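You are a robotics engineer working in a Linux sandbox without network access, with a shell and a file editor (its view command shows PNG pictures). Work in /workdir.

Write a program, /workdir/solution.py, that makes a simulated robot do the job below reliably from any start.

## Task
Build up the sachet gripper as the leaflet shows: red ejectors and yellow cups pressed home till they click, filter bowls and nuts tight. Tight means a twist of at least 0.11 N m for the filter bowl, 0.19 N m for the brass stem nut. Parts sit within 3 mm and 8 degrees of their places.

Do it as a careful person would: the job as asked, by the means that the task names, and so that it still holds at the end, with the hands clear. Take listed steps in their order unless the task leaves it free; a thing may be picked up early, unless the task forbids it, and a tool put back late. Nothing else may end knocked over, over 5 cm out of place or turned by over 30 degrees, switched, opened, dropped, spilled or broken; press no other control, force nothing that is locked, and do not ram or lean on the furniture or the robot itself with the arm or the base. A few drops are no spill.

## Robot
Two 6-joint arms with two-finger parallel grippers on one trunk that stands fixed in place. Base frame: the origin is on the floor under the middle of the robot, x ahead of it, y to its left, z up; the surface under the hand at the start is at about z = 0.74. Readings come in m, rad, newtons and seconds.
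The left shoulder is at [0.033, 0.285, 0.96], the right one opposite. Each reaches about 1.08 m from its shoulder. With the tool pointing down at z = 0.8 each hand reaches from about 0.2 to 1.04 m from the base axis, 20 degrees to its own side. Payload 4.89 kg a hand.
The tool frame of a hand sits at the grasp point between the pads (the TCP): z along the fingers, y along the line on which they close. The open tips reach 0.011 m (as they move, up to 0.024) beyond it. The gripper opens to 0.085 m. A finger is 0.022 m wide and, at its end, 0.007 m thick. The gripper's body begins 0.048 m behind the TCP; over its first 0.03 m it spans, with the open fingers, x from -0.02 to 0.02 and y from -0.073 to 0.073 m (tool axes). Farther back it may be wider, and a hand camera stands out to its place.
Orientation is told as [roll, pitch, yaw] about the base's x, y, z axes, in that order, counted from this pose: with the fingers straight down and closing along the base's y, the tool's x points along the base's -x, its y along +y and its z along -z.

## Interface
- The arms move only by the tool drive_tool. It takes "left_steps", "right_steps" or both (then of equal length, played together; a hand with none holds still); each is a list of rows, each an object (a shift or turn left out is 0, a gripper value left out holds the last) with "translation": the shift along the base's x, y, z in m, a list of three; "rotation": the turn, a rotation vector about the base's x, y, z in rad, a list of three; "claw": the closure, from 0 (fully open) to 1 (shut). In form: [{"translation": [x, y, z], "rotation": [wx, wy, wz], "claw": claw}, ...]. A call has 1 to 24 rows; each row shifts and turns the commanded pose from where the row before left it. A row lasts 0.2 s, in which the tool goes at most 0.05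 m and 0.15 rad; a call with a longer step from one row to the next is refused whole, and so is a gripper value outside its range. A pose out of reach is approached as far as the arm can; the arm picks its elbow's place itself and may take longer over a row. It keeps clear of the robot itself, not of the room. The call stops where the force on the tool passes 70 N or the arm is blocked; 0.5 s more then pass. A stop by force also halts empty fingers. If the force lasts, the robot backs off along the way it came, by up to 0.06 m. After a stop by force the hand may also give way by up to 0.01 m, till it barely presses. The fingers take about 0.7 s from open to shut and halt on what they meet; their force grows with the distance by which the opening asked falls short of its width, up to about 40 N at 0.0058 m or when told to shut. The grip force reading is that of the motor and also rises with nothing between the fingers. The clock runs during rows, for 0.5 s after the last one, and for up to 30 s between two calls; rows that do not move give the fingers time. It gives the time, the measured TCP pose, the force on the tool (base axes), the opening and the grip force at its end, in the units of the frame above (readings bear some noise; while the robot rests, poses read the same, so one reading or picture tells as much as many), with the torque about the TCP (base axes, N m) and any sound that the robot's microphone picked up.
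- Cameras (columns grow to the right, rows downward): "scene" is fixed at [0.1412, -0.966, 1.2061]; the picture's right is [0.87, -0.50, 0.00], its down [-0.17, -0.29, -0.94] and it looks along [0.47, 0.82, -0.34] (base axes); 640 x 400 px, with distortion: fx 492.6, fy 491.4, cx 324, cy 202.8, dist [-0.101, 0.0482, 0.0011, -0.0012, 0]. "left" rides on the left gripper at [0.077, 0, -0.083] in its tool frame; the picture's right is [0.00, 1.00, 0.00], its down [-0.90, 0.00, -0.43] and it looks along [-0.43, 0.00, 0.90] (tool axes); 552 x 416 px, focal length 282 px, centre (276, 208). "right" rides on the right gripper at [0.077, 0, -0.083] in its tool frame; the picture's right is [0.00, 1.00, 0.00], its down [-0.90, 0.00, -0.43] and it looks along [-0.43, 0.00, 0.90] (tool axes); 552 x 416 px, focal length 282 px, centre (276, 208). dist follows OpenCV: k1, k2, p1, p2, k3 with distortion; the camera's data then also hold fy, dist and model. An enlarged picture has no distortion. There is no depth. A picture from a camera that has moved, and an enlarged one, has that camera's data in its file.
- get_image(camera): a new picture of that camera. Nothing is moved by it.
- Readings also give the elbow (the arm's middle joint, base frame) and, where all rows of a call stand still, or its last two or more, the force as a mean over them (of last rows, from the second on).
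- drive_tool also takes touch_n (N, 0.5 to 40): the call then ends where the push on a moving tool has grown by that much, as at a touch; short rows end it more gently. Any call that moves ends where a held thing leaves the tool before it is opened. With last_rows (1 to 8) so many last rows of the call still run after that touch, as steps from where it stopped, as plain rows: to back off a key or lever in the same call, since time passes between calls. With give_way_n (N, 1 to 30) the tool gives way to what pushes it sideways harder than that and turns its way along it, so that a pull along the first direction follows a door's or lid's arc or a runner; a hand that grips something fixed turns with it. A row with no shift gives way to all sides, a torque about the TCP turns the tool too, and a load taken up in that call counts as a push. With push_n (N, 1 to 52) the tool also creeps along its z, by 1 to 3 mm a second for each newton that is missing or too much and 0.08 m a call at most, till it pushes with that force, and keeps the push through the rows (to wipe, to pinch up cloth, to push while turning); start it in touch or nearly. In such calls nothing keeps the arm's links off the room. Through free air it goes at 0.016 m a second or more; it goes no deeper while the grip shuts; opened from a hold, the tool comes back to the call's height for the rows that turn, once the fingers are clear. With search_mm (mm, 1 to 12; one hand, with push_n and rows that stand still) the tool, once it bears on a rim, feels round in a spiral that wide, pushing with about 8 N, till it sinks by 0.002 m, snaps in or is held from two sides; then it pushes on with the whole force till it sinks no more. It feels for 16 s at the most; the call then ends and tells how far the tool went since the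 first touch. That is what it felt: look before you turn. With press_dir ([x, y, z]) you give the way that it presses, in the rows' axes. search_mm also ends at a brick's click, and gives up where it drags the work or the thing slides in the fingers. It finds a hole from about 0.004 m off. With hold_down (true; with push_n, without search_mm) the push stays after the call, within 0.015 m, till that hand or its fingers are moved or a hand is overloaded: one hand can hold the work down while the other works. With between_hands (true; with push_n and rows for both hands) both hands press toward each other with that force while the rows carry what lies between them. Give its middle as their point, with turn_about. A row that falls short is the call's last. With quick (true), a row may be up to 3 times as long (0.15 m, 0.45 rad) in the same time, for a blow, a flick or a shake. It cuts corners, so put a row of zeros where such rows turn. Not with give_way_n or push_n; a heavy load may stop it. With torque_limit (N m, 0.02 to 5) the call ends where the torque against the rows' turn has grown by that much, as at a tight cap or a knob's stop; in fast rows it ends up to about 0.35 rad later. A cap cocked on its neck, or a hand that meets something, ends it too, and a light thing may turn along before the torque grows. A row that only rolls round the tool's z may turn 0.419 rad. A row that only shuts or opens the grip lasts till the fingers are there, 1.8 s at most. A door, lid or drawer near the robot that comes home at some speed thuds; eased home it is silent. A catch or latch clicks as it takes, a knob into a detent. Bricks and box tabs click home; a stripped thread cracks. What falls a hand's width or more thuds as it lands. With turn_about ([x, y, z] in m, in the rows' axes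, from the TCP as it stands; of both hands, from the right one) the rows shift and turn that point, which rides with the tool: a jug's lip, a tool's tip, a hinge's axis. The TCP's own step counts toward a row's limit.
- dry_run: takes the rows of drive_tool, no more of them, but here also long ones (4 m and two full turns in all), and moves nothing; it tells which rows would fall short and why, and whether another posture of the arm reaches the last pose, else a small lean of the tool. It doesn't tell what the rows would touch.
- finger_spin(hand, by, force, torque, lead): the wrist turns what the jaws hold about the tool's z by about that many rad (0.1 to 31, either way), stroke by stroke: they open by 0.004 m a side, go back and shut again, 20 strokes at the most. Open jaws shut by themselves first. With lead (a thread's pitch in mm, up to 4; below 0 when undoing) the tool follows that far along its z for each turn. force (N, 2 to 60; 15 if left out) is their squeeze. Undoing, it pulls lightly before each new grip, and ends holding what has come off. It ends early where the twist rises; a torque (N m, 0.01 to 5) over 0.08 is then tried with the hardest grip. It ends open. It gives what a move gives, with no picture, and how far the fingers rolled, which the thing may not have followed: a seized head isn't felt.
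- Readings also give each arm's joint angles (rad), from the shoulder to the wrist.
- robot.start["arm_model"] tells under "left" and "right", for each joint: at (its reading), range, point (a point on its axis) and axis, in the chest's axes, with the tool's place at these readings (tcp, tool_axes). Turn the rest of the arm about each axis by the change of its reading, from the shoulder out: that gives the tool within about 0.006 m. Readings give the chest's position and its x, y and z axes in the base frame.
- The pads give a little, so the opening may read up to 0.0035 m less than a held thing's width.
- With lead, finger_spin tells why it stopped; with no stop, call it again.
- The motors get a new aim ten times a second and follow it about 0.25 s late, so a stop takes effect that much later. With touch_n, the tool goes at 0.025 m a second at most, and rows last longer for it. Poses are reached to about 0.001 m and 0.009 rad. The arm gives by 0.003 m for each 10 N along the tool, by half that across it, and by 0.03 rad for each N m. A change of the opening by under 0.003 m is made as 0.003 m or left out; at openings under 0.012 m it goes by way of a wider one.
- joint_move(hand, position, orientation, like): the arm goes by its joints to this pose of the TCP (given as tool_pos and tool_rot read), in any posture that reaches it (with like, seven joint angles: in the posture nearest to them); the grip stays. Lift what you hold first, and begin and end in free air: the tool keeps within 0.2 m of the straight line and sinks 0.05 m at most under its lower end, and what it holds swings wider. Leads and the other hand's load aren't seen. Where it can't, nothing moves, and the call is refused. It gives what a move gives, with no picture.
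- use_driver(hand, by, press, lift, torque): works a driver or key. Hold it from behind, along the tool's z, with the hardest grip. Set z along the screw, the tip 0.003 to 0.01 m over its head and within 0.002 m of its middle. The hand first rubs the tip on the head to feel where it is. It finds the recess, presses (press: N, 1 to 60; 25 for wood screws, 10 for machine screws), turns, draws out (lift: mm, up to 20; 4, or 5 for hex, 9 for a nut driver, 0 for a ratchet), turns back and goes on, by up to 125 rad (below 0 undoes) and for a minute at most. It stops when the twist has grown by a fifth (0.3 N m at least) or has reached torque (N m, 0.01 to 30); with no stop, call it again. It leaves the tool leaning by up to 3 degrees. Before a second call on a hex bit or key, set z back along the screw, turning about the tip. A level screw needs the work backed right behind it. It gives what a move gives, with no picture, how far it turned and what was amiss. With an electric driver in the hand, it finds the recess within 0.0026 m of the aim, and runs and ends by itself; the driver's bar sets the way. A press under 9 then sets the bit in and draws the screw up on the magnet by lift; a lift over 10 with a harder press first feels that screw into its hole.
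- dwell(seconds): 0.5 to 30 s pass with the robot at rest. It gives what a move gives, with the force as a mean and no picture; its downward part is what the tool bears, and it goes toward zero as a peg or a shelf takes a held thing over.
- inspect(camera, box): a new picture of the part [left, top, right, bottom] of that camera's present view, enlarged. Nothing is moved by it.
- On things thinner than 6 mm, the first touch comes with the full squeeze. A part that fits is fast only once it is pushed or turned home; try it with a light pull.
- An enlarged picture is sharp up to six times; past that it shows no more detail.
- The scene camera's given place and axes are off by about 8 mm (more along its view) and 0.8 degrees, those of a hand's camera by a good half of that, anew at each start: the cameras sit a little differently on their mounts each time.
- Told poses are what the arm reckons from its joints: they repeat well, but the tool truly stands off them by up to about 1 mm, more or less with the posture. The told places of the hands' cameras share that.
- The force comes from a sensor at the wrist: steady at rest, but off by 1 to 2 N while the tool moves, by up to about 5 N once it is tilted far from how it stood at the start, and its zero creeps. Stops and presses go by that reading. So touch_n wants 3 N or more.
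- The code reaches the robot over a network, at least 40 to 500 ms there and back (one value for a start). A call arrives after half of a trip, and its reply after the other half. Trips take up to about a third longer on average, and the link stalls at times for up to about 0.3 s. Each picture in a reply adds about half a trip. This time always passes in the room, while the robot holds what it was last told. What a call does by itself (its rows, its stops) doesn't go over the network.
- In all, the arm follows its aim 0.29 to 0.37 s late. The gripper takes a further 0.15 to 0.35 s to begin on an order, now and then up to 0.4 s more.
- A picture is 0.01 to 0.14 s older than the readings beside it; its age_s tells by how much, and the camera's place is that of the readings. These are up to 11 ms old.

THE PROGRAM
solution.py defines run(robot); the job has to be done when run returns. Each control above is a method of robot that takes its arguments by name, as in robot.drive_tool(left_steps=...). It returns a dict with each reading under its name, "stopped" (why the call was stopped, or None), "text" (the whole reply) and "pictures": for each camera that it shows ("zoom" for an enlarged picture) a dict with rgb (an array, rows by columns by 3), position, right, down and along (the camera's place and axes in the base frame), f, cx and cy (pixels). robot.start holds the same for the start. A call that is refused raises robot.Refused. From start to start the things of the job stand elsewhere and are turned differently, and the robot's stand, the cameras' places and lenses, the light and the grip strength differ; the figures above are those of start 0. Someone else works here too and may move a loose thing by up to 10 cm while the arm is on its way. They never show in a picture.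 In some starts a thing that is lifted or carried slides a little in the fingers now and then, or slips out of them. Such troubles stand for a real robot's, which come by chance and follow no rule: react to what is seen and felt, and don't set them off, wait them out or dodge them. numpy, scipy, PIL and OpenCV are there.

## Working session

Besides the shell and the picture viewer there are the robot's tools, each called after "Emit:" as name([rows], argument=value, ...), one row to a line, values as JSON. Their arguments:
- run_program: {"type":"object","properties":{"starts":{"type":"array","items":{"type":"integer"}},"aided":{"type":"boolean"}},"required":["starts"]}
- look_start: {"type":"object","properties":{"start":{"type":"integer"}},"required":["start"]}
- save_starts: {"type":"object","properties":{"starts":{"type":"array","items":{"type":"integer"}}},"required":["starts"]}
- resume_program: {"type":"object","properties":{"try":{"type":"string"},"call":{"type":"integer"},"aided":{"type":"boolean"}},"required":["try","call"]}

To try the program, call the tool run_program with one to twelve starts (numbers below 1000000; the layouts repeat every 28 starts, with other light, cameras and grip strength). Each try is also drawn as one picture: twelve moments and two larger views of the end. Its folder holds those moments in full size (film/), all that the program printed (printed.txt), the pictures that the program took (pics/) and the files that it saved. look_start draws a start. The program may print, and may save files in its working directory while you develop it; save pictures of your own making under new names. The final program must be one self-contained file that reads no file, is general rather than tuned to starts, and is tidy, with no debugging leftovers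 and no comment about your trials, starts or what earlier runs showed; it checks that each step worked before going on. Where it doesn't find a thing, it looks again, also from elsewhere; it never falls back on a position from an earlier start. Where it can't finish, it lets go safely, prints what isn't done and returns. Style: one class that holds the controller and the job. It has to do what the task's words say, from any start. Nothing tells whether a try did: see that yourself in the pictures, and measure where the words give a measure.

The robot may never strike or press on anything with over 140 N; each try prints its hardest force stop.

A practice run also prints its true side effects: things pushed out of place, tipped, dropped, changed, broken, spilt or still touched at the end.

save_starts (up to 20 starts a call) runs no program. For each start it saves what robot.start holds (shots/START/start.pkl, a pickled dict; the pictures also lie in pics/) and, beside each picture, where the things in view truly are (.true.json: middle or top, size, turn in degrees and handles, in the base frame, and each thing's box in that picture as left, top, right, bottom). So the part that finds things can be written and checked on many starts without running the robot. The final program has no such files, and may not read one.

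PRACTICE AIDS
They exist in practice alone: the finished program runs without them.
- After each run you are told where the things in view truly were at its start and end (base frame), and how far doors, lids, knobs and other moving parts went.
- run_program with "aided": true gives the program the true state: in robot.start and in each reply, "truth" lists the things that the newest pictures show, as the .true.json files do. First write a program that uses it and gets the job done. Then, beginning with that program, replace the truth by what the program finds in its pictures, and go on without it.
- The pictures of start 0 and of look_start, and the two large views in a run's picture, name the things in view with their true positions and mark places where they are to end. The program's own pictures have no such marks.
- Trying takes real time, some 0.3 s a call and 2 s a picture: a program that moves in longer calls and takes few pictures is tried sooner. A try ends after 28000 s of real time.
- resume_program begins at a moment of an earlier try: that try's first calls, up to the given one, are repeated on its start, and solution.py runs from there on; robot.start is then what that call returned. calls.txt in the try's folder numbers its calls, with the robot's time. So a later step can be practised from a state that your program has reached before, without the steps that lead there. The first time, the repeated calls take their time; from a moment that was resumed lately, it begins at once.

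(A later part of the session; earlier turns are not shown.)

```bash
cd /workdir; cat src/c_vision.py src/d_block.py
```

```text
    # ---------------------------------------------------------------- pictures

    def view(self, hand, picture):
        return SimpleNamespace(
            hand=hand, picture=picture, paints={}, level=None, tcp=self.tcp(hand),
            axes=self.axes(hand), gap=self.gap(hand),
            rgb=cv2.GaussianBlur(picture["rgb"].astype(np.float32), (0, 0), 0.7))

    def photograph(self, hand):
        return self.view(hand, self.robot.get_image(camera=hand)["pictures"][hand])

    def close_up(self, hand, points, least=150):
        """An enlarged picture that holds the points."""
        whole = self.view(hand, self.robot.start["pictures"][hand])
        pixels = self.project(whole, points)
        low, high = pixels.min(0), pixels.max(0)
        frame = np.array(whole.rgb.shape[1::-1])
        size = frame * np.clip(max((high - low + 30) / frame), least / frame[0], 1)
        corner = np.clip((low + high - size) / 2, 0, frame - size)
        box = [int(value) for value in (*corner, *(corner + size))]
        return self.view(hand, self.robot.inspect(camera=hand, box=box)["pictures"]["zoom"])

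    def camera(self, view, mount=None):
        mount = self.mount[view.hand] if mount is None else mount
        axes = view.axes @ LENS_AXES
        return (view.tcp + view.axes @ LENS + axes @ mount[:3],
                axes @ cv2.Rodrigues(mount[3:6])[0], view.picture["f"] * (1 + mount[6]),
                np.array([view.picture["cx"], view.picture["cy"]]) - 0.5)

    def project(self, view, points, mount=None):
        place, axes, focal, centre = self.camera(view, mount)
        seen = (np.asarray(points) - place) @ axes
        return centre + focal * seen[..., :2] / np.maximum(seen[..., 2:], 0.005)

    def on_level(self, view, pixels, height):
        place, axes, focal, centre = self.camera(view)
        flat = (np.asarray(pixels, float) - centre) / focal
        rays = np.concatenate([flat, np.ones_like(flat[..., :1])], -1) @ axes.T
        return place + rays * (height - place[2]) / np.minimum(rays[..., 2:], -0.01)

    def pixel_size(self, view, point):
        place, axes, focal, _ = self.camera(view)
        return max((point - place) @ axes[:, 2], 0.02) / focal

    def ground(self, view, height=BENCH):
        rows, columns = np.indices(view.rgb.shape[:2])
        return self.on_level(view, np.stack([columns, rows], -1), height)

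    def silhouette(self, view, solids, grow=0):
        mask = np.zeros(view.rgb.shape[:2], np.uint8)
        for solid in solids:
            pixels = np.clip(self.project(view, solid), -5000, 5000).round().astype(np.int32)
            cv2.fillConvexPoly(mask, cv2.convexHull(pixels), 1)
        return cv2.dilate(mask, np.ones((2 * grow + 1,) * 2, np.uint8)) > 0

    def fingers(self, view, grow=0):
        """Where the hand's own fingers are in the picture."""
        half = view.gap / 2
        tip = self.tip(view.gap)
        pad = [(x, y, z) for x in (-0.011, 0.011) for y, z in (
            (half, tip), (half + 0.008, tip), (half, tip - 0.04), (half + 0.02, tip - 0.04))]
        link = [(x, y, z) for x in (-0.02, 0.02) for y, z in (
            (half, tip - 0.038), (half + 0.032, tip - 0.045), (0.008, -0.07), (0.075, -0.07))]
        solids = [np.array(part) * [1, side, 1] @ view.axes.T + view.tcp
                  for part in (pad, link) for side in (1, -1)]
        return self.silhouette(view, solids, grow)

    def balance(self, views):
        """Takes each camera's colour cast from the bench, which fills most of a wide view."""
        for hand in SIDE:
            colours = []
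            for view in (view for view in views if view.hand == hand):
                spot = self.ground(view)[::4, ::4]
                bench = (np.abs(spot[..., 0] - 0.52) < 0.27) & (np.abs(spot[..., 1] + 0.1) < 0.45)
                colour = view.rgb[::4, ::4][bench & ~self.fingers(view, 4)[::4, ::4]]
                colours.append(colour / np.maximum(colour[:, 1:2], 1))
            self.tint[hand] = (np.median(np.vstack(colours), 0) / BENCH_TINT).astype(np.float32)

    def colours(self, view):
        """Adds hue, saturation, and brightness as a multiple of the bench's, to a view."""
        if view.level is None:
            rgb = view.rgb / self.tint[view.hand]
            soft = cv2.GaussianBlur(rgb, (0, 0), 2) + 1
            off = np.linalg.norm(soft / soft[..., 1:2] - BENCH_TINT, axis=-1)
            bench = (off < 0.05) & (soft[..., 1] > 35)
            view.level = np.median(soft[..., 1][bench if bench.mean() > 0.03 else off >= 0])
            share = (bench & (soft[..., 1] > 0.7 * view.level)).astype(np.float32)
            local = [cv2.blur(cv2.blur(layer, (61, 61)), (61, 61))
                     for layer in (share * soft[..., 1], share)]
            local = (local[0] + 0.02 * view.level) / (local[1] + 0.02)
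            view.hue = cv2.cvtColor(rgb / 512, cv2.COLOR_RGB2HSV)[..., 0]
            view.vivid = (rgb.max(-1) - rgb.min(-1)) / (rgb.max(-1) + 0.15 * view.level)
            view.bright = rgb.mean(-1) / (local * BENCH_TINT.mean())
            view.warm, view.cold = ((rgb[..., k] + 10) / (rgb[..., 1] + 10) for k in (0, 2))
            view.green = 2 * soft[..., 1] / (soft[..., 0] + soft[..., 2])
            view.bench = (off < 0.06) & (view.bright < 1.25) | (view.bright < 0.6)
        return view

    def whiteness(self, view):
        """White against the bench and, on the block, against the pale deck."""
        ahead = self.on_level(view, np.array(view.bright.shape[::-1]) / [2, 3], BENCH + 0.03)
        size = int(0.02 / self.pixel_size(view, ahead)) | 1
        bright = view.bright + 0.05
        bright /= np.clip(cv2.morphologyEx(cv2.blur(bright, (3, 3)), cv2.MORPH_OPEN,
                                           np.ones((size, size))) + 0.08, 0.75, 1.1)
        white = np.clip(np.log(bright) / 0.55 + 3 * (view.warm - 0.92), -0.3, 1.6)
        block = self.body(self.fixtures(view.hand)[0])
        deck = self.silhouette(view, [block[block[:, 2] > DECK - 0.001]])
        if deck[::4, ::4].any():
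            grey = view.rgb.mean(-1)
            nearest = ndimage.distance_transform_edt(~deck[::4, ::4], return_distances=False,
                                                     return_indices=True)
            around = cv2.medianBlur(grey[::4, ::4][tuple(nearest)].astype(np.uint8),
                                    min(3 * size // 4 | 1, 99))
            around = cv2.resize(around.astype(np.float32), grey.shape[::-1])
            white[self.silhouette(view, [block], 1)] = 0
            white[deck] = np.clip(np.log((grey + 5) / (around + 5)) / 0.25, -0.3, 1.6)[deck]
        return np.where(view.vivid < 0.25, white, 0)

    def paint(self, view, colour):
        """How much each pixel has that colour, from 0 to about 1."""
        if colour not in view.paints:
            self.colours(view)
            if colour == "white":
                paint = self.whiteness(view)
            elif colour == "clear":
                paint = np.clip((view.cold - 1.025) / 0.06, 0, 1) * (view.bright > 0.5)
            else:
                hue, width = HUES[colour]
                paint = (np.minimum(view.vivid / 0.7, 1.1)
                         * np.exp(-(self.wrap(view.hue - hue, 360) / width) ** 4))
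            view.paints[colour] = paint.astype(np.float32)
        return view.paints[colour]

    def score(self, view, kind):
        """How much each pixel looks like the inside of that kind's outline."""
        score = self.paint(view, kind.layers[0].colour)
        return np.maximum(score, np.clip(self.paint(view, "white"), 0, 1)) if kind is CUP else score

    def shapes(self, kind):
        """Convex outlines of a part about its foot, with -1 for holes."""
        _, radius, low, high = kind.layers[0]
        shapes = [(self.prism(radius, low, kind.height if kind is CUP else high, kind.length), 1)]
        if kind is PLATE:
            hole = self.prism(STEM.radius, high, high)
            shapes += [(hole + [k * PITCH, 0, 0], -1) for k in (-1, 0, 1)]
        if kind is FILTER:
            shapes.append((self.prism(0.0056, high, high), 1))
        return shapes

    @staticmethod
    def sample(image, pixels):
        return ndimage.map_coordinates(image, [pixels[..., 1], pixels[..., 0]], order=1,
                                       mode="constant", cval=np.nan)

    def edges(self, view, score, hidden, solid, sign, span):
        """Walks round a solid's outline and finds the nearest falling edge across it."""
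        hull = cv2.convexHull(self.project(view, solid).astype(np.float32))[:, 0].astype(float)
        sides = np.roll(hull, -1, 0) - hull
        lengths = np.linalg.norm(sides, axis=1) + 1e-9
        ends = np.cumsum(lengths)
        count = int(np.clip(ends[-1] / 4, 24, 120))
        along = (np.arange(count) + 0.5) * ends[-1] / count
        side = np.searchsorted(ends, along)
        spots = hull[side] + sides[side] * (1 - (ends[side] - along) / lengths[side])[:, None]
        normals = sides[side][:, ::-1] * [1, -1] / lengths[side][:, None]
        normals *= np.sign(((spots - hull.mean(0)) * normals).sum(1))[:, None]
        offsets = np.arange(-span - 3, span + 3.01, 0.5)
        profile = self.sample(score, spots[:, None] + offsets[:, None] * normals[:, None])
        shown = ~np.isnan(profile).any(1) & (self.sample(hidden, spots) < 0.5)
        slope = -sign * ndimage.gaussian_filter1d(np.nan_to_num(profile), 2.5, order=1) * 10
        best = np.argmax((slope * np.exp(-(offsets / (1.5 * span)) ** 2))[:, 5:-5], 1) + 5
        before, peak, after = (slope[np.arange(count), best + k] for k in (-1, 0, 1))
        fine = np.clip(0.5 * (after - before) / np.maximum(2 * peak - before - after, 1e-6), -1, 1)
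        reach = (spots * normals).sum(1) + offsets[best] + 0.5 * fine
        weight = np.where(peak > 0.12, np.sqrt(np.clip(peak / 0.6, 0, 1)), 0)
        return normals[shown], reach[shown], weight[shown]

    def sliding(self, thing):
        """The poses of a thing that is shifted over its support and, if it is long, turned."""
        return lambda p: (thing.foot + [p[0], p[1], 0],
                          self.turn(p[2]) @ thing.axes if len(p) > 2 else thing.axes)

    def fit(self, view, score, shapes, pose, slack, hidden=None, span=0.004):
        """Fits outlines to the edges of a score picture.

        pose(parameters) gives foot and axes; slack is how far each may stray from zero.
        Returns the parameters and the share of the visible outline that agrees.
        """
        hidden = np.float32(self.fingers(view) if hidden is None else hidden)
        parameters = np.zeros(len(slack) + 1)       # the last one widens the outline
        pixel = self.pixel_size(view, pose(parameters[:-1])[0])
        unit = max(0.0003 / pixel, 0.5)

        def solids(parameters):
            foot, axes = pose(parameters[:-1])
            return [points @ axes.T + foot for points, _ in shapes]

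        def misses(parameters):
            return np.concatenate([
                reach - (normals @ self.project(view, solid).T).max(1, initial=-1e9)
                - sign * parameters[-1] for solid, (normals, reach, _), (_, sign)
                in zip(solids(parameters), found, shapes)]) / unit

        def cost(parameters):
            miss = misses(parameters)
            return np.r_[weight * np.sign(miss) * np.sqrt(np.log1p(miss ** 2)),
                         parameters / np.r_[slack, unit / 2]]

        for share in (1, 0.5, 0.3):
            found = [self.edges(view, score, hidden, solid, sign, max(share * span / pixel, 2))
                     for solid, (_, sign) in zip(solids(parameters), shapes)]
            weight = np.concatenate([edge[2] for edge in found])
            if np.count_nonzero(weight) < 8:
                return np.zeros(len(slack)), 0.0
            parameters = least_squares(cost, parameters, x_scale=np.r_[slack, 5], method="lm",
                                       max_nfev=60, xtol=1e-4, ftol=1e-4).x
        return parameters[:-1], float(np.mean((np.abs(misses(parameters)) < 2.2) & (weight > 0)))
    # ------------------------------------------------- the block and the cameras

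    def spot_block(self, view):
        """The block's x, y, yaw from its pattern of dark bosses and holes, or None."""
        grey = view.rgb.mean(-1)
        size = int(0.036 / self.pixel_size(view, self.on_level(view, [276, 100], DECK))) | 1
        around = cv2.morphologyEx(grey, cv2.MORPH_CLOSE, np.ones((size, size), np.uint8))
        dark = (grey < 0.55 * around) & (around > self.colours(view).level) & (view.vivid < 0.4)
        _, _, stats, middles = cv2.connectedComponentsWithStats(dark.astype(np.uint8))
        spots = self.on_level(view, middles[1:], DECK + 0.003)
        widths = np.sqrt(stats[1:, 4] * 4 / np.pi) * [self.pixel_size(view, p) for p in spots]
        bosses = spots[(widths > 0.015) & (widths < 0.03), :2]
        holes = spots[(widths > 0.006) & (widths < 0.015), :2]
        for one, other in permutations(bosses, 2):
            line, middle = other - one, (one + other) / 2
            if abs(np.linalg.norm(line) - 2 * PITCH) > 0.012:
                continue
            yaw = np.arctan2(-line[0], line[1])
            site = np.r_[middle - ROW * np.array([np.cos(yaw), np.sin(yaw)]), yaw]
            wanted = self.on_block(site, [[0, k * PITCH, 0] for k in (-1, 0, 1)])[:, :2]
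            hits = sum(np.any(np.linalg.norm(holes - p, axis=1) < 0.006) for p in wanted)
            if hits >= 2 and np.linalg.norm(bosses - middle, axis=1).min() < 0.006:
                return site
        return None

    def landmarks(self, view, site):
        """The pixels of those bosses and holes that show clearly, by their number."""
        score = -np.clip(view.rgb.mean(-1) / np.percentile(view.rgb.mean(-1), 85), 0, 1)
        boss, hole = self.prism(BOSS.radius, -0.005, 0.005), self.prism(0.0058, 0, 0)
        found = {}
        for number, mark in enumerate(self.on_block(site, MARKS)):
            shape = [(boss if MARKS[number, 0] else hole, 1)]
            pose = self.sliding(self.thing(BOSS, mark))
            shift, quality = self.fit(view, score, shape, pose, [0.01, 0.01])
            if quality > 0.7:
                found[number] = self.project(view, pose(shift)[0])
        return found

    def solve_mount(self, hand, views, sites):
        """Finds how the camera sits on the hand, and the block, from views all round it."""
        spread = np.r_[[0.006] * 3, [0.015] * 3, 0.002, [9.0] * 3, [0.0003] * 12]

        def misses(unknown):
            # Light shifts each mark a little, alike in all views: the last 12 unknowns.
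            marks = MARKS + np.c_[unknown[10:].reshape(6, 2), np.zeros(6)]
            points = self.on_block(unknown[7:10], marks)
            return np.concatenate([
                (self.project(view, points[list(found)], unknown[:7]) - list(found.values()))
                .ravel() * self.pixel_size(view, points[2]) for view, found in marked]) / 0.0003

        def cost(unknown, robust):
            miss = misses(unknown)
            return np.r_[np.sign(miss) * np.sqrt(np.log1p(miss ** 2)) if robust else miss,
                         unknown / spread]

        unknown = np.r_[self.mount[hand], np.mean(sites, 0), np.zeros(12)]
        for _ in range(2):
            marked = [(view, self.landmarks(view, site)) for view, site in zip(views, sites)]
            marked = [(view, found) for view, found in marked if len(found) >= 3]
            if len(marked) < 4:
                return False
            for robust in (False, True):
                unknown = least_squares(cost, unknown, x_scale=0.01, args=(robust,)).x
            self.mount[hand], sites = unknown[:7], [unknown[7:10]] * len(views)
        self.sites[hand] = unknown[7:10]
        self.trace("mount", hand, unknown[:10], np.std(misses(unknown)), len(misses(unknown)) // 2)
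        return np.median(np.abs(misses(unknown))) < 2

    def calibrate(self, hand, views):
        """Photographs the block from several heights and sides; views are wide ones to add."""
        seen = [(view, self.spot_block(view)) for view in views if view.hand == hand]
        seen = [(view, site) for view, site in seen if site is not None]
        rounds = (((0.0, 0.07, 0.0), (0.0, 0.0, 1.4), (0.0, 0.02, 2.7), (0.0, 0.0, -1.4),
                   (0.0, 0.02, -2.7), (-0.05, 0.0, 0.0), (0.05, 0.0, 0.0)),
                  ((0.0, 0.06, -2.0), (0.03, 0.04, -0.7), (-0.03, 0.04, 0.7), (0.0, 0.06, 2.0)))
        for poses in rounds:
            for aside, height, roll in poses:
                site = self.site(hand)
                point = self.within_reach(
                    hand, self.on_block(site, [ROW / 2, aside, HOVER - DECK + height]))
                self.travel(hand, point, gap=OPEN)
                self.roll(hand, self.heading(hand, point) + roll - self.yaw(hand), 0.41)
                view = self.close_up(hand, self.on_block(
                    site, list(product((-0.014, 0.056), (-0.097, 0.097), (0, 0.01)))))
                found = self.spot_block(view)
                seen.append((view, site if found is None else found))
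            if self.solve_mount(hand, *zip(*seen)):
                return
        raise self.GiveUp(f"the {hand} camera does not show the block clearly")
```

```bash
cd /workdir; cat src/e_parts.py src/e_stray.py
```

```text
    # ----------------------------------------------------------- standing parts

    def outlines(self, view, things, grow=0.002):
        size = self.pixel_size(view, np.r_[view.tcp[:2], DECK])
        return self.silhouette(view, map(self.body, things), int(np.ceil(grow / size)))

    def hidden(self, view, level=BENCH):
        """Where something may stand between the camera and a part on that level."""
        return self.fingers(view, 2) | self.outlines(view, [
            thing for thing in self.fixtures(view.hand)
            if thing.foot[2] + thing.kind.height > level + 0.008])

    @staticmethod
    def cell(points):
        """Where points lie on the map of the bench, as pixels."""
        return (np.asarray(points)[..., :2] - CELLS[0, 0]) / CELL

    def map_bench(self, view):
        """Marks where the bench shows: greenish in shade too, unlike all that lies on it."""
        self.colours(view)
        bench = ((view.green > 1.03) & (view.vivid < 0.35) & (view.bright > 0.12)
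                 & (view.bright < 1.3) & ~self.hidden(view) & ~self.fingers(view, 10))
        points = np.dstack([CELLS, np.full(self.bare.shape, BENCH + 0.008)])
        self.bare |= self.sample(np.float32(bench), self.project(view, points)) > 0.99

    def in_work_area(self, hand, points):
        """On the bench, before the leaflet, and short of the other kit to the right."""
        _, labels, stats, _ = cv2.connectedComponentsWithStats(np.uint8(self.bare))
        cells = cv2.findNonZero(np.uint8(labels == stats[1:, 4].argmax() + 1))
        bench = cv2.fillConvexPoly(np.zeros(labels.shape, np.float32), cv2.convexHull(cells), 1)
        inside = self.sample(bench, self.cell(points)) > 0.5
        if len(self.leaflet):
            inside &= points[..., 0] < np.interp(points[..., 1], *self.leaflet.T[::-1], 9, 9)
        return inside & (points[..., 1] > self.site(hand)[1] - 0.55)

    def measure(self, view, part, hidden, span=0.004):
        """Fits a part's outline near its place; says also how well the part fills it."""
        kind = part.kind
        pose, score, shapes = self.sliding(part), self.score(view, kind), self.shapes(kind)
        slack = [0.01, 0.01, 0.1] if kind is PLATE else [0.01, 0.01]
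        shift, quality = self.fit(view, score, shapes, pose, slack, hidden, span)
        foot, axes = pose(shift)
        solid = shapes[0][0] @ axes.T + foot
        pixel = self.pixel_size(view, foot)
        inner = self.silhouette(view, [solid])
        near, far = (self.silhouette(view, [solid], int(d / pixel) + k)
                     for d, k in ((0.001, 1), (0.003, 3)))
        area = cv2.contourArea(cv2.convexHull(self.project(view, solid).astype(np.float32)))
        within, ring = score[inner & ~hidden] > 0.35, far & ~near & ~hidden
        return SimpleNamespace(
            kind=kind, foot=foot, axes=axes, quality=quality, pixel=pixel, mask=near,
            shift=np.linalg.norm(shift[:2]), shown=min(within.size / max(area, 1), 1),
            cover=within.sum() / max(within.size, 1),
            spill=np.sum(score[ring] > 0.45) / max(ring.sum(), 1),
            free=np.sum(view.bench[ring]) / max(ring.sum(), 1))

    def plate_guess(self, view, mask):
        """Centre line of the green patch; along it, the shift at which the holes agree."""
        points = self.on_level(view, np.argwhere(mask)[:, ::-1], BENCH + PLATE_REST + PLATE.height)
        middle = points.mean(0)
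        way = np.linalg.eigh(np.cov(points.T))[1][:, 2]
        axes = self.turn(np.arctan2(way[1], way[0]))
        along, across, _ = ((points - middle) @ axes).T
        shift = min(np.arange(-0.1, 0.1, 0.001), key=lambda s: (
            np.mean(np.abs(along - s) > PLATE.length)
            + 10 * np.mean(np.hypot(self.wrap(along - s, PITCH), across) < 0.004)))
        return self.thing(PLATE, middle + axes @ [shift, 0, -PLATE.height], axes)

    def detect(self, view, kind, hidden, allowed):
        """The parts of one kind that stand on the bench in this picture."""
        score, layer = self.score(view, kind), kind.layers[0]
        mask = (score > (0.6 if kind is FILTER else 0.45)) & ~hidden & allowed
        found = []
        count, labels, stats, middles = cv2.connectedComponentsWithStats(np.uint8(mask))
        for label in range(1, count):
            pixel = self.pixel_size(view, self.on_level(view, middles[label], BENCH + kind.height))
            disc = np.pi * (kind.radius / pixel) ** 2
            blob = labels == label if 0.3 * disc < stats[label, 4] < 20 * disc else None
            for _ in range(3):
                if blob is None or blob.sum() < (2 if kind is PLATE else 0.3) * disc:
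                    break
                if kind is PLATE:
                    guesses = [self.plate_guess(view, blob)]
                else:
                    filled = cv2.GaussianBlur(score * blob, (0, 0), 0.8 * kind.radius / pixel)
                    peak = np.unravel_index(filled.argmax(), filled.shape)[::-1]
                    guesses = [self.thing(kind, self.on_level(view, peak, BENCH + up) - up * UP)
                               for up in ((layer.low + kind.height) / 2, kind.height)]
                seen = max((self.measure(view, guess, hidden, 0.006) for guess in guesses),
                           key=lambda seen: seen.quality + seen.cover)
                blob = blob & ~seen.mask
                seen.sure = (seen.quality * seen.shown * min(seen.cover / 0.7, 1)
                             * (1 - seen.spill) * min(seen.free / 0.5, 1))
                self.trace("candidate", view, seen)
                if (seen.sure > 0.45 and seen.cover > 0.3 and seen.spill < 0.35
                        and self.in_work_area(view.hand, seen.foot[None])[0]
                        and all(np.linalg.norm(seen.foot - other.foot) > 1.8 * kind.radius
                                for other in found)):
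                    found.append(seen)
        return found

    def is_gone(self, view, part):
        """Whether the part's place is in plain view and lacks its colour."""
        spot = self.silhouette(view, [self.shapes(part.kind)[0][0] @ part.axes.T + part.foot], 2)
        return (spot.any() and not spot[[0, -1]].any() and not spot[:, [0, -1]].any()
                and np.mean(self.hidden(view, self.body(part)[:, 2].min())[spot]) < 0.1
                and np.mean(self.score(view, part.kind)[spot] > 0.4) < 0.04)

    def note(self, view, first=False):
        """Brings the loose parts up to date with a wide picture.

        After the first look round, a part that is new or has moved is in doubt.
        """
        self.map_bench(view)
        hidden = self.hidden(view)
        self.loose = [part for part in self.loose if not self.is_gone(view, part)]
        allowed = (self.in_work_area(view.hand, self.ground(view, BENCH + 0.02))
                   & ~self.outlines(view, [part for part in self.loose if part.examined]))
        for kind in (PLATE, BOWL, EJECTOR, SLEEVE, CUP, NUT, FILTER):
            known = [part for part in self.parts(kind) if not part.examined]
            for seen in self.detect(view, kind, hidden, allowed):
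                allowed &= ~seen.mask
                apart = [np.linalg.norm((part.foot - seen.foot)[:2]) for part in known]
                if min(apart, default=9) < (1 if kind is PLATE else 0.015):
                    part = known.pop(np.argmin(apart))
                else:
                    part = self.thing(kind, seen.foot)
                    self.loose.append(part)
                part.doubt |= not first and min(apart, default=9) > 0.008
                worth = seen.sure ** 2 / seen.pixel
                if worth > 0.5 * part.worth:
                    part.foot, part.axes, part.sure, part.worth = (
                        seen.foot, seen.axes, seen.sure, worth)
                if kind is not PLATE:
                    self.bare |= np.linalg.norm(CELLS - part.foot[:2], axis=-1) < kind.radius + 0.01

    def parts(self, kind):
        """The loose parts of a kind, the surest first."""
        return sorted((part for part in self.loose if part.kind is kind),
                      key=lambda part: (part.doubt, -part.sure))

    def forget(self, part):
        self.loose = [other for other in self.loose if other is not part]

    def find_leaflet(self, views):
        """Finds the line on which the leaflet stands behind the block."""
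        foot = {}
        for view in map(self.colours, views):
            ground = self.ground(view)
            offset = self.in_block(self.site(view.hand), ground)
            paper = ((view.bright > 1.2) & (view.vivid < 0.2) & ~self.hidden(view)
                     & (offset[..., 0] > 0.1) & (np.abs(offset[..., 1]) < 0.35))
            _, labels, stats, _ = cv2.connectedComponentsWithStats(np.uint8(paper))
            for label in np.flatnonzero(stats[1:, 4] > 400) + 1:
                x, y, _ = ground[labels == label].T
                for strip in np.unique(np.round(y / 0.01)) if np.ptp(y) > 0.09 else ():
                    nearest = x[np.round(y / 0.01) == strip].min()
                    foot[strip * 0.01] = min(nearest, foot.get(strip * 0.01, 9))
        if len(foot) > 8:
            y, x = np.array(sorted(foot.items())).T
            slope, level = max(((s, c) for s in np.arange(-0.3, 0.3, 0.02) for c in x - s * y),
                               key=lambda line: np.sum(np.abs(x - np.polyval(line, y)) < 0.005))
            on = y[np.abs(x - slope * y - level) < 0.008]
            y = np.arange(on.min() - 0.005, on.max() + 0.01, 0.005)
            self.leaflet = np.c_[slope * y + level, y]

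    def survey(self):
        """Finds the block, trues both cameras on it, and lists what is on the bench."""
        views = [self.view(hand, self.robot.start["pictures"][hand]) for hand in SIDE]
        for hand, spots in (("left", ((0.72, 0.24), (0.38, 0.24))),
                            ("right", ((0.38, -0.36), (0.72, -0.36), (0.58, -0.1)))):
            for spot in spots:
                self.travel(hand, [*spot, 1.07], 0.0, gap=OPEN)
                views.append(self.photograph(hand))
        self.balance(views)
        further = product((0.45, 0.68), (-0.25, 0.0))
        seen = [self.spot_block(view) for view in views]
        while all(site is None for site in seen):
            spot = next(further, None)
            if spot is None:
                raise self.GiveUp("the block was not found")
            self.travel("right", [*spot, 1.0], 0.0)
            seen.append(self.spot_block(self.photograph("right")))
        self.sites["right"] = next(site for site in reversed(seen) if site is not None)
        for hand in ("right", "left"):
            self.calibrate(hand, views)
        self.find_leaflet(views)
        self.bare |= self.block_distance("right", CELLS) < 0.008
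        for view in views:
            self.map_bench(view)
        for view in views:
            self.note(view, first=True)
        for kind in STEPS:
            for part in self.parts(kind)[len(self.missing(kind)):]:
                part.doubt = True

    # ------------------------------------------------------------- fallen parts

    def evidence(self, view, colour):
        """What each pixel says for (above 0) or against an unknown part of that colour.

        Gives two pictures: for a part that is lower than the deck, and for one above it.
        """
        block, *things = self.fixtures(view.hand) + [p for p in self.loose if not p.doubt]
        cover = self.outlines(view, [block], 0.001)
        gain = np.clip(self.paint(view, colour), 0, 1) - 0.4
        for low in (True, False):
            group = [thing for thing in things if (self.middle(thing)[2] < DECK - 0.01) == low]
            alike = [thing for thing in group if thing.kind in (PEDESTAL, FLANGE) and colour in (
                "blue", "clear") or any(layer.colour == colour for layer in thing.kind.layers)]
            shown = ~cover if low else True
            gain[self.outlines(view, group, 0.001) & shown & (gain < 0)] = 0
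            gain[self.outlines(view, alike) & shown] = 0
        gain *= ~self.fingers(view, 4) * (1 if colour in HUES else 0.5)
        return np.where(cover, 0, gain), gain

    def strays(self, view, kind):
        """Guesses at parts where a kind's colour shows with nothing known to account for it."""
        gain = self.evidence(view, kind.layers[0].colour)[1]
        mask = (gain > 0.1) & self.in_work_area(view.hand, self.ground(view, BENCH + 0.02))
        mask = cv2.morphologyEx(np.uint8(mask), cv2.MORPH_OPEN, np.ones((3, 3)))
        _, _, stats, middles = cv2.connectedComponentsWithStats(mask)
        full = 2 * kind.radius * max(2 * kind.length, kind.height, 2 * kind.radius)
        found = []
        for count, pixel in zip(stats[1:, 4], middles[1:]):
            point = self.on_level(view, pixel, DECK + kind.radius)
            if self.block_distance(view.hand, point) > 0.005:
                point = self.on_level(view, pixel, BENCH + kind.radius)
            share = count * self.pixel_size(view, point) ** 2 / full
            if 0.12 < share < 2.5:
                found.append(self.thing(kind, point - UP * kind.height / 2, doubt=True))
                found[-1].sure = min(share, 1 / share)
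        return found

    def look_round(self, hand, part):
        """Close pictures of a part's place from three sides; by the block, from outside."""
        point = self.middle(part)
        local = self.in_block(self.site(hand), point)
        if point[2] < DECK and self.block_distance(hand, point) < 0.035:
            outside = np.abs(local) - [BLOCK.radius, BLOCK.length]
            inward = -np.sign(local) * np.exp(outside / 0.01)
            ways = [(self.site(hand)[2] + np.arctan2(inward[1], inward[0]) + roll, 0.12)
                    for roll in (-1.0, 0.0, 1.0)]
        else:
            ways = [(self.heading(hand, point) + roll, 0.06) for roll in (-2.0, 0.0, 2.0)]
        middle = self.heading(hand, point)
        ways = sorted((middle + self.wrap(yaw - middle), back) for yaw, back in ways)
        views = []
        for yaw, back in ways if self.yaw(hand) < middle else ways[::-1]:
            spot = np.r_[point[:2], HOVER + 0.03] - back * self.turn(yaw)[:, 0]
            self.travel(hand, self.within_reach(hand, spot), yaw, gap=OPEN)
            views.append(self.close_up(hand, self.prism(0.055 + part.kind.length, -0.02, 0.03)
                                       + point))
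        return views

    def agreement(self, views, gains, kind, centre, axes, grow=0.0):
        """The evidence within a part's layers, and how much of it there is either way.

        centre is that of the first layer.
        """
        main, last = kind.layers[0], kind.layers[-1]
        foot = centre - axes[:, 2] * (main.low + main.high) / 2
        solids = [self.prism(radius + grow, low - grow * (low == 0),
                             high + grow * (high == kind.height), kind.length) @ axes.T + foot
                  for _, radius, low, high in kind.layers]
        sums = np.zeros(2)
        for view, layers in zip(views, gains):
            outlines = [self.project(view, solid) for solid in solids]
            frame = view.rgb.shape[1::-1]
            x, y = corner = np.clip(np.min(outlines, (0, 1)), 0, frame).astype(int)
            right, bottom = np.clip(np.max(outlines, (0, 1)) + 2, corner, frame).astype(int)
            labels = np.zeros((bottom - y + 1, right - x + 1), np.uint8)
            nearer = (self.camera(view)[0] - centre) @ axes[:, 2] * (last.low - main.low) > 0
            for number in range(len(solids))[::1 if nearer and last.colour != "clear" else -1]:
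                hull = cv2.convexHull(np.int32(np.clip(outlines[number] - corner, -2e3, 2e3) * 16))
                cv2.fillConvexPoly(labels, hull, number + 1, shift=4)
            for number, gain in enumerate(layers, 1):
                values = gain[int(centre[2] > DECK)][y:bottom, x:right][labels[:-1, :-1] == number]
                sums += values.sum(), np.abs(values).sum()
        return sums

    def likeliest_spot(self, views, gains, part):
        """The point near a part's place at which its main colour shows in all pictures."""
        kind, point = part.kind, self.middle(part)
        size = max(kind.radius, kind.length / 3)
        span = np.arange(-1, 1, size / (0.15 + 1.5 * kind.length)) * (0.05 + kind.length / 2)
        points = np.array(list(product(point[0] + span, point[1] + span,
                                       np.arange(BENCH + 0.004, DECK + 0.1, 0.004))))
        votes = 0
        for view, layers in zip(views, gains):
            blur = 0.6 * size / self.pixel_size(view, point)
            low, high = (self.sample(cv2.GaussianBlur(np.maximum(gain, 0), (0, 0), blur),
                                     self.project(view, points)) for gain in layers[0])
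            votes += np.sqrt(np.nan_to_num(np.where(points[:, 2] > DECK, high, low)))
        return points[np.argmax(votes)]

    def settle(self, views, gains, kind, pose, freedom, step, rounds=150):
        """Improves a pose by the numbered freedoms: shifts, then turns, on the base's axes."""
        def changed(parameters):
            change = np.zeros(6)
            change[list(freedom)] = step * parameters
            turn = cv2.Rodrigues(change[3:] / max(kind.length, 0.015))[0]
            return pose[0] + change[:3], turn @ pose[1]

        simplex = np.eye(len(freedom) + 1, len(freedom), -1)
        best = minimize(lambda p: -self.agreement(views, gains, kind, *changed(p))[0], simplex[0],
                        method="Nelder-Mead",
                        options={"initial_simplex": simplex, "maxfev": rounds, "xatol": 0.02})
        return -best.fun, changed(best.x)

    def shows_collar(self, views, centre):
        """Whether a nut's upper face has the step of its collar."""
        radii, angles = np.meshgrid(np.arange(0.0072, 0.0108, 0.0003), np.arange(48) * np.pi / 24)
        spokes = np.dstack([radii * np.cos(angles), radii * np.sin(angles), 0 * radii + 0.006])
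        steps = []
        for view in views:
            pixels = self.project(view, spokes + centre)
            brass = self.sample(cv2.blur(self.paint(view, "brass"), (5, 5)), pixels) > 0.3
            steps += list(np.ptp(self.sample(np.log(view.rgb.mean(-1) + 5), pixels)[brass.all(1)], 1))
        return len(steps) > 10 and np.median(steps) > 0.11

    def resting_poses(self, kind, centre, axes):
        """Poses near that one with the part square, on a known level or not, and their freedoms."""
        lift = (kind.layers[0].low + kind.layers[0].high) / 2
        levels = [BENCH, DECK] + [DECK + PLATE.seat + PLATE.height] * ((PLATE, 0) in self.done)
        rises = {0: lift}
        if kind is PLATE:
            levels = [BENCH, BENCH + PLATE_REST]
        else:
            rises.update({np.pi / 2: kind.radius, -np.pi / 2: kind.radius, np.pi: kind.height - lift})
        for pitch, rise in rises.items():
            square = self.turn(np.arctan2(*axes[1::-1, 0 if kind is PLATE else 2]), pitch)
            level = min(levels, key=lambda level: abs(level + rise - centre[2]))
            yield (np.r_[centre[:2], level + rise], square), (0, 1, 5)
            yield (centre, square), (0, 1, 2, 5)

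    def locate(self, views, part):
        """The foot and axes that agree best with several pictures; None if no such part shows.

        A pose with fewer freedoms is preferred where it does nearly as well.
        """
        kind, main = part.kind, part.kind.layers[0]
        gains = [[self.evidence(view, layer.colour) for layer in kind.layers] for view in views]
        size = max(kind.radius, kind.length / 3)
        if kind is PLATE:
            starts = [self.turn(yaw) for yaw in np.arange(8) * np.pi / 8]
        else:
            starts = [self.turn(0, 0), self.turn(0, np.pi)] + [
                self.turn(yaw, np.pi / 2) for yaw in np.arange(8) * np.pi / 4]
        spot = self.likeliest_spot(views, gains, part)
        fits = [self.settle(views, gains, kind, (spot, axes), range(6), size / 2) for axes in starts]
        for keep, step in ((4, 0.3), (3, -0.15), (2, 0.08)):
            fits = [self.settle(views, gains, kind, pose, range(6), step * size, 250)
                    for _, pose in sorted(fits, key=lambda fit: -fit[0])[:keep]]
        total, free = max(fits, key=lambda fit: fit[0])
        leeway = 0.015 if kind is PLATE else 0.07 if kind in (BOWL, NUT, CUP) else 0.03
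        fits = [(total * (1 - leeway), free)]
        for pose, freedom in self.resting_poses(kind, *free):
            total, pose = self.settle(views, gains, kind, pose, freedom, 0.002)
            fits.append((total * (1 - leeway / 2 * (2 in freedom)), pose))
        centre, axes = max(fits, key=lambda fit: fit[0])[1]
        if kind is NUT and abs(axes[2, 2]) > 0.7:
            sense = -1 if self.shows_collar(views, centre) else 1
            centre, axes = max(fits, key=lambda fit: fit[0] * (sense * fit[1][1][2, 2] > 0.7))[1]
        inside = self.agreement(views, gains, kind, centre, axes)
        around = self.agreement(views, gains, kind, centre, axes, 0.003) - inside
        seen = inside[0] * self.pixel_size(views[1], centre) ** 2 / (np.pi * kind.radius ** 2)
        self.trace("locate", kind.name, seen, inside[0] / max(inside[1], 1), around[0] / max(around[1], 1))
        if seen < 0.25 or inside[0] < 0.4 * inside[1] or around[0] > -0.3 * around[1]:
            return None
        if len(kind.layers) == 1 and axes[2, 2] < 0:    # both ends are alike
            axes = axes * [1, -1, -1]
        return centre - axes[:, 2] * (main.low + main.high) / 2, axes

    def examine(self, part):
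        """Settles whether a part in doubt is there, and how it lies."""
        point = self.middle(part)
        hand = self.nearer_hand(point)
        self.forget(part)
        for _ in range(2):
            pose = self.locate(self.look_round(hand, part), part)
            if pose is None:
                return False
            part.foot, part.axes = pose
            if np.linalg.norm(self.middle(part) - point) < 0.03:
                break
        part.doubt, part.examined, part.sure = False, True, 1.0
        self.loose.append(part)
        self.trace("examined", part, part.axes[:, 2])
        return True
```

```bash
cd /workdir; cat src/f_plan.py
```

```text
    # ------------------------------------------------------------ room to grasp

    @staticmethod
    @lru_cache
    def surface(kind):
        """Points all over a kind of thing, about its foot."""
        half = np.array([kind.length or kind.radius, kind.radius, kind.height / 2])
        grid = np.array(list(product(*(np.linspace(-1, 1, 2 * int(size / 0.006) + 3)
                                       for size in half))))
        grid = grid[np.abs(grid).max(1) == 1]
        if not kind.length:
            grid[:, :2] *= (np.abs(grid[:, :2]).max(1) / (np.hypot(*grid.T[:2]) + 1e-9))[:, None]
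        return (grid + UP) * half

    def shell(self, *things):
        return np.vstack([np.zeros((0, 3))] + [self.surface(thing.kind) @ thing.axes.T + thing.foot
                                               for thing in things])

    def floor(self, part):
        """The level under which the fingers must not reach for a part."""
        return BENCH if part.kind is PLATE else max(self.body(part)[:, 2].min(), BENCH)

    def obstacles(self, hand, part):
        """Points round a part: on what is known to be there, and on what may be."""
        block, *things = self.fixtures(hand) + [other for other in self.loose if other is not part]
        known = np.vstack([self.shell(*(thing for thing in things if not thing.doubt))] + [
            np.insert(self.leaflet + [0.3 * rise, 0], 2, BENCH + rise, 1)
            for rise in np.arange(0, 0.22, 0.01)])
        unknown = np.vstack([self.shell(*(thing for thing in things if thing.doubt)),
                             np.insert(CELLS[::2, ::2][~self.bare[::2, ::2]], 2, BENCH + 0.015, 1)])
        rim = ConvexHull(self.body(part)[:, :2]).equations
        known, unknown = (points[(points[:, :2] @ rim[:, :2].T + rim[:, 2]).max(1) > margin]
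                          for points, margin in ((known, 0.001), (unknown, 0.005)))
        return [points[(np.linalg.norm(points - part.foot, axis=1) < 0.35)
                       & (points[:, 2] > self.floor(part) + 0.001)]
                for points in (np.vstack([known, self.shell(block)]), unknown)]

    @staticmethod
    def clearance(points, tips, axes, gap):
        """The least distance from the points to the hand, as it comes in along its own z."""
        half = gap / 2
        boxes = np.array([  # x from, x to, y to either side, from this far behind the tips on
            (-PAD, PAD, half + 0.009, 0.0), (-PAD, PAD, half + 0.016, 0.015),
            (-0.014, 0.014, half + 0.033, 0.034), (-0.02, 0.02, half + 0.02, 0.038),
            (-0.02, 0.02, 0.073, 0.06), (-0.039, 0.039, 0.045, 0.09), (0.04, 0.105, 0.02, 0.087),
            (-0.065, 0.065, 0.065, 0.17)])
        local = (points[points[:, 2] > tips[2] - PAD * abs(axes[2, 0]) - 0.004] - tips) @ axes
        x, y, z = local[(np.abs(local - [0.02, 0, -0.2]) < [0.1, 0.088, 0.215]).all(1)].T[..., None]
        out = np.stack([np.maximum(boxes[:, 0] - x, x - boxes[:, 1]), np.abs(y) - boxes[:, 2],
                        boxes[:, 3] + z])
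        apart = np.where((out > 0).any(0), np.linalg.norm(np.maximum(out, 0), axis=0), out.max(0))
        return apart.min(initial=1.0)

    def crowding(self, obstacles, tips, axes, gap, wrist):
        """The cost of having little room; infinite where the hand would hit something."""
        known, unknown = (self.clearance(points, tips, axes, gap) for points in obstacles)
        if known < 0 or np.sum((obstacles[0] - wrist) ** 2, 1).min(initial=1) < 0.075 ** 2:
            return np.inf
        return sum(weight * (150 * max(0.012 - room, 0) + 1500 * max(0.004 - room, 0))
                   for weight, room in ((1, known), (0.5, max(unknown, -0.004))))

    def posture(self, hand, points, pitch, yaw):
        """That yaw as the wrist takes it, and the wrist's place, at the first of the points.

        None if the arm cannot hold the tool so at all of them.
        """
        middle = self.heading(hand, points[0], pitch, yaw)
        roll = self.wrap(yaw - middle)
        if abs(roll) > WRIST - 0.6 * pitch ** 2:
            return None
        wrists = [self.wrist(hand, point, pitch, yaw) for point in points]
        return None if any(wrist is None for wrist in wrists) else (middle + roll, wrists[0])

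    def serves(self, hand, kind, point):
        """Whether that hand can bring a part down there, pointing straight down."""
        return self.wrist(hand, np.r_[point[:2], CLEAR + kind.grip + self.tip(0)]) is not None

    # ------------------------------------------------------------ ways to grasp

    def sides(self, part):
        """The ways to close on a part: tool yaws, its tilt as seen from them, where, and a cost.

        The tilt is None for closing on its two ends.
        """
        kind, axis, middle = part.kind, part.axes[:, 2], self.middle(part)
        lengthwise = np.arctan2(*part.axes[1::-1, 0 if kind is PLATE else 2])
        if kind is not PLATE and abs(axis[2]) > 0.995:
            yield np.arange(36) * np.pi / 18, np.pi * (axis[2] < 0), middle, 0
            return
        for yaw in (lengthwise, lengthwise + np.pi):
            tilt = np.arctan2(axis @ self.turn(yaw)[:, 0], axis[2])
            for shift in (0, 0.02, -0.02, 0.035, -0.035, 0.06, -0.06) if kind is PLATE else (0,):
                yield [yaw], tilt, middle + shift * part.axes[:, 0], 30 * abs(shift)
        if kind is not PLATE and abs(axis[2]) < 0.25:
            yield lengthwise + np.array([0.5, -0.5]) * np.pi, None, middle, 1

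    def outcome(self, kind, tilt, pitch):
        """The best rest to which the hand can turn a part: work then left, pitch, middle's height."""
        if tilt is None:
            return 8, 0.0, kind.radius
        rests = [(3, 0, kind.height / 2), (3 if len(kind.layers) == 1 else 13, np.pi, kind.height / 2)]
        rests += [(8, side * np.pi / 2, kind.radius) for side in (1, -1) if kind is not PLATE]
        leans = [(work, pitch + self.wrap(aim - tilt), rise) for work, aim, rise in rests]
        return min(((work, np.clip(lean, *LEAN), rise) for work, lean, rise in leans
                    if LEAN[0] - 0.08 < lean < LEAN[1] + 0.08), default=(np.inf, 0.0, 0.0))

    def holds(self, kind, tilt, pitch, rise):
        """Where the fingertips may be, from the middle of a part that is so high off its floor.

        Gives the cost, the tips in tool axes, and the pitch for putting the part down again,
        which is None if it can be fitted as it is held.
        """
        if pitch == 0 and tilt is not None and abs(tilt) < 0.03:
            yield 0, min(kind.height / 2 - kind.grip, rise - 0.0015) * UP, None
        work, lean, next_rise = self.outcome(kind, tilt, pitch)
        wide = [layer for layer in kind.layers if layer.radius > kind.radius - 0.0006]
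        spine = np.arange(wide[-1].low, wide[0].high, 0.0005) - kind.height / 2
        if tilt is None:
            spine, tilt = np.arange(-1, 1, 0.05) * kind.layers[-1].radius, 0
        across, along = np.outer([-np.sin(tilt - pitch), -np.cos(tilt - pitch)], spine)
        for offset in across.mean() + np.arange(-3, 4) * 0.004:
            deepest = min((height - 0.0015 + offset * np.sin(angle) - PAD * abs(np.sin(angle)))
                          / np.cos(angle) for angle, height in ((pitch, rise), (lean, next_rise)))
            for depth in {min(deepest, along.mean() + cap) for cap in (0.008, 0.001)}:
                contact = 0.0005 * np.sum((np.abs(across - offset) < PAD - 0.001)
                                          & (along < depth - 0.001))
                if contact >= 0.0035:
                    yield (work + 2 * abs(pitch) + 150 * max(0.012 - contact, 0)
                           + 30 * abs(offset - across.mean()), np.array([offset, 0, depth]), lean)

    def plan_grasp(self, hand, part, limit=np.inf):
        """The best way, if any costs less than limit, for that hand to take a part."""
        kind, best = part.kind, None
        obstacles, floor = self.obstacles(hand, part), self.floor(part)
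        ways = [(cost + extra, yaws, pitch, centre, offset, lean,
                 2 * kind.radius if tilt is not None else kind.height)
                for yaws, tilt, centre, extra in self.sides(part) for pitch in PITCHES
                for cost, offset, lean in self.holds(kind, tilt, pitch, centre[2] - floor)]
        for base, yaws, pitch, centre, offset, lean, width in sorted(ways, key=lambda way: way[0]):
            for yaw in yaws if base < limit else ():
                axes = self.turn(yaw, pitch) @ DOWN
                tips = centre + axes @ offset
                tcp = tips - self.tip(width) * axes[:, 2]
                back = (max(0.035, (DECK + PAD - tips[2]) / np.cos(pitch)) if pitch
                        else self.body(part)[:, 2].max() + 0.012 - tips[2])
                ready = tcp - back * axes[:, 2]
                posture = self.posture(hand, (tcp, ready, np.r_[ready[:2], HOVER]), pitch, yaw)
                if posture is None:
                    continue
                yaw, wrist = posture
                sight = centre - 0.04 * self.turn(yaw)[:, 0]
                handicap = (base + 0.15 * abs(yaw - self.yaw(hand))
                            + 1.5 * (centre[2] < DECK and self.block_distance(hand, sight) < 0.012)
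                            + 5 * sum(abs(self.wrap(yaw - old.yaw)) + abs(pitch - old.pitch) < 0.5
                                      for old in part.tried))
                for play, extra in ((0.018, 0), (0.009, 0.7)) if handicap < limit else ():
                    cost = handicap + extra + self.crowding(obstacles, tips, axes, width + play, wrist)
                    if cost < limit:
                        limit, best = cost, SimpleNamespace(
                            cost=cost, yaw=yaw, pitch=pitch, lean=lean, width=width, gap=width + play,
                            offset=tcp - part.foot, ready=ready)
        return best

    def plan_route(self, part, indices):
        """For each station: the cost, the hand and the grasp with which the part best begins."""
        routes, limit = {index: (1e3, None, None) for index in indices}, np.inf
        for hand in sorted(SIDE, key=lambda hand: np.linalg.norm(part.foot - self.pivot[hand])):
            grasp = self.plan_grasp(hand, part, limit)
            for index in indices if grasp else ():
                goal = self.station(hand, part.kind, index).foot
                cost = (grasp.cost + 0.5 * (hand != self.active) + np.linalg.norm(part.foot - goal)
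                        + 4 * (grasp.lean is None and not self.serves(hand, part.kind, goal))
                        + 2 * self.misses[hand, part.kind, index])
                routes[index] = min(routes[index], (cost, hand, grasp), key=lambda route: route[0])
                limit = max(route[0] for route in routes.values())
        return routes

    def choose(self, parts, indices):
        """The next part, station, hand and grasp, such that the rest go as directly as they can.

        What lies on the block is in the way, and goes first.
        """
        routes = [self.plan_route(part, indices) for part in parts]
        order = min(permutations(indices, len(parts)),
                    key=lambda order: sum(route[index][0] for route, index in zip(routes, order)))
        part, index, (_, hand, grasp) = min(
            ((part, index, route[index]) for part, index, route in zip(parts, order, routes)),
            key=lambda way: way[2][0] - 50 * (self.middle(way[0])[2] > DECK))
        return part, index, hand, grasp

    # ------------------------------------------------------------ ways to let go

    def plan_release(self, part, yaw, pitch, obstacles):
        """The cost of leaving the load as that part lies, and the yaw as the wrist takes it."""
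        load, axes = self.load, self.turn(yaw, pitch) @ DOWN
        tcp = part.foot - axes @ load.foot
        posture = self.posture(load.hand, (tcp, np.r_[tcp[:2], load.level]), pitch, yaw)
        if posture is None:
            return np.inf, None
        yaw, wrist = posture
        return 0.15 * abs(yaw - self.yaw(load.hand)) + self.crowding(
            obstacles, tcp + self.tip(load.width) * axes[:, 2], axes, load.width + 0.01, wrist), yaw

    def plan_fitting(self, goal):
        """The tool's yaw for fitting the load there; None if this hand has no way to."""
        obstacles = self.obstacles(self.load.hand, goal)
        yaws = (self.site(self.load.hand)[2] + np.array([0.5, -0.5]) * np.pi if goal.kind is PLATE
                else np.arange(24) * np.pi / 12)
        cost, yaw = min((self.plan_release(goal, yaw, 0.0, obstacles) for yaw in yaws),
                        key=lambda option: option[0])
        return yaw if cost < np.inf else None

    def laid(self, spot, yaw, pitch):
        """The load as it would lie on the bench at that spot, with the tool so turned."""
        part = self.thing(self.load.kind, np.zeros(3), self.turn(yaw, pitch) @ DOWN @ self.load.axes)
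        part.foot = np.r_[spot - self.middle(part)[:2], BENCH - self.body(part)[:, 2].min()]
        return part

    def free_spots(self, index):
        """Empty places, with their cost, that a hand which serves that station can reach too."""
        hand, kind = self.load.hand, self.load.kind
        takers = [other for other in SIDE
                  if self.serves(other, kind, self.station(other, kind, index).foot)]
        spots = CELLS[::6, ::6][ndimage.binary_erosion(self.bare, iterations=7)[::6, ::6]]
        spots = spots[self.in_work_area(hand, spots) & (self.block_distance(hand, spots) > 0.05)]
        taken = np.vstack([self.shell(*self.fixtures(hand), *self.loose)[:, :2], self.leaflet])
        costs = (np.linalg.norm(spots - self.tcp(hand)[:2], axis=1)
                 + 15 * np.maximum(0.07 + kind.length / 2 - KDTree(taken).query(spots)[0], 0))
        return [(costs[k], spots[k]) for k in np.argsort(costs) if self.serves(hand, kind, spots[k])
                and any(self.serves(other, kind, spots[k]) for other in takers)]

    def plan_rest(self, index, pitch):
        """The load as it best waits on the bench for its next grasp, and the tool's yaw there."""
        best = (np.inf, None, None)
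        for tries, (handicap, spot) in enumerate(self.free_spots(index)[:60]):
            if best[0] < 100 and tries >= 8:
                break
            here = self.thing(BOSS, np.r_[spot, BENCH])
            obstacles, options = self.obstacles(self.load.hand, here), []
            taken = KDTree(np.vstack([*obstacles, np.zeros(3)])[:, :2])
            for yaw in np.arange(16) * np.pi / 8:
                part = self.laid(spot, yaw, pitch)
                if taken.query(self.shell(part)[:, :2])[0].min() > 0.012:
                    options.append((*self.plan_release(part, yaw, pitch, obstacles), part))
            for cost, yaw, part in sorted(options, key=lambda option: option[0])[:2]:
                if handicap + cost < best[0]:
                    cost += handicap + self.plan_route(self.righted(part), [index])[index][0]
                    best = min(best, (cost, part, yaw), key=lambda rest: rest[0])
        if best[1] is None:
            raise self.GiveUp("there is no free place on the bench")
        return best[1:]

    def righted(self, part):
        """A part that was put down, as it will come to rest."""
        kind, rise = part.kind, part.axes[2, 2]
        if rise > 0.9 or rise < -0.9 and len(kind.layers) == 1:
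            return self.thing(kind, np.r_[self.middle(part)[:2], BENCH],
                              self.turn(np.arctan2(*part.axes[1::-1, 0])))
        return self.thing(kind, part.foot, part.axes, doubt=True)
```

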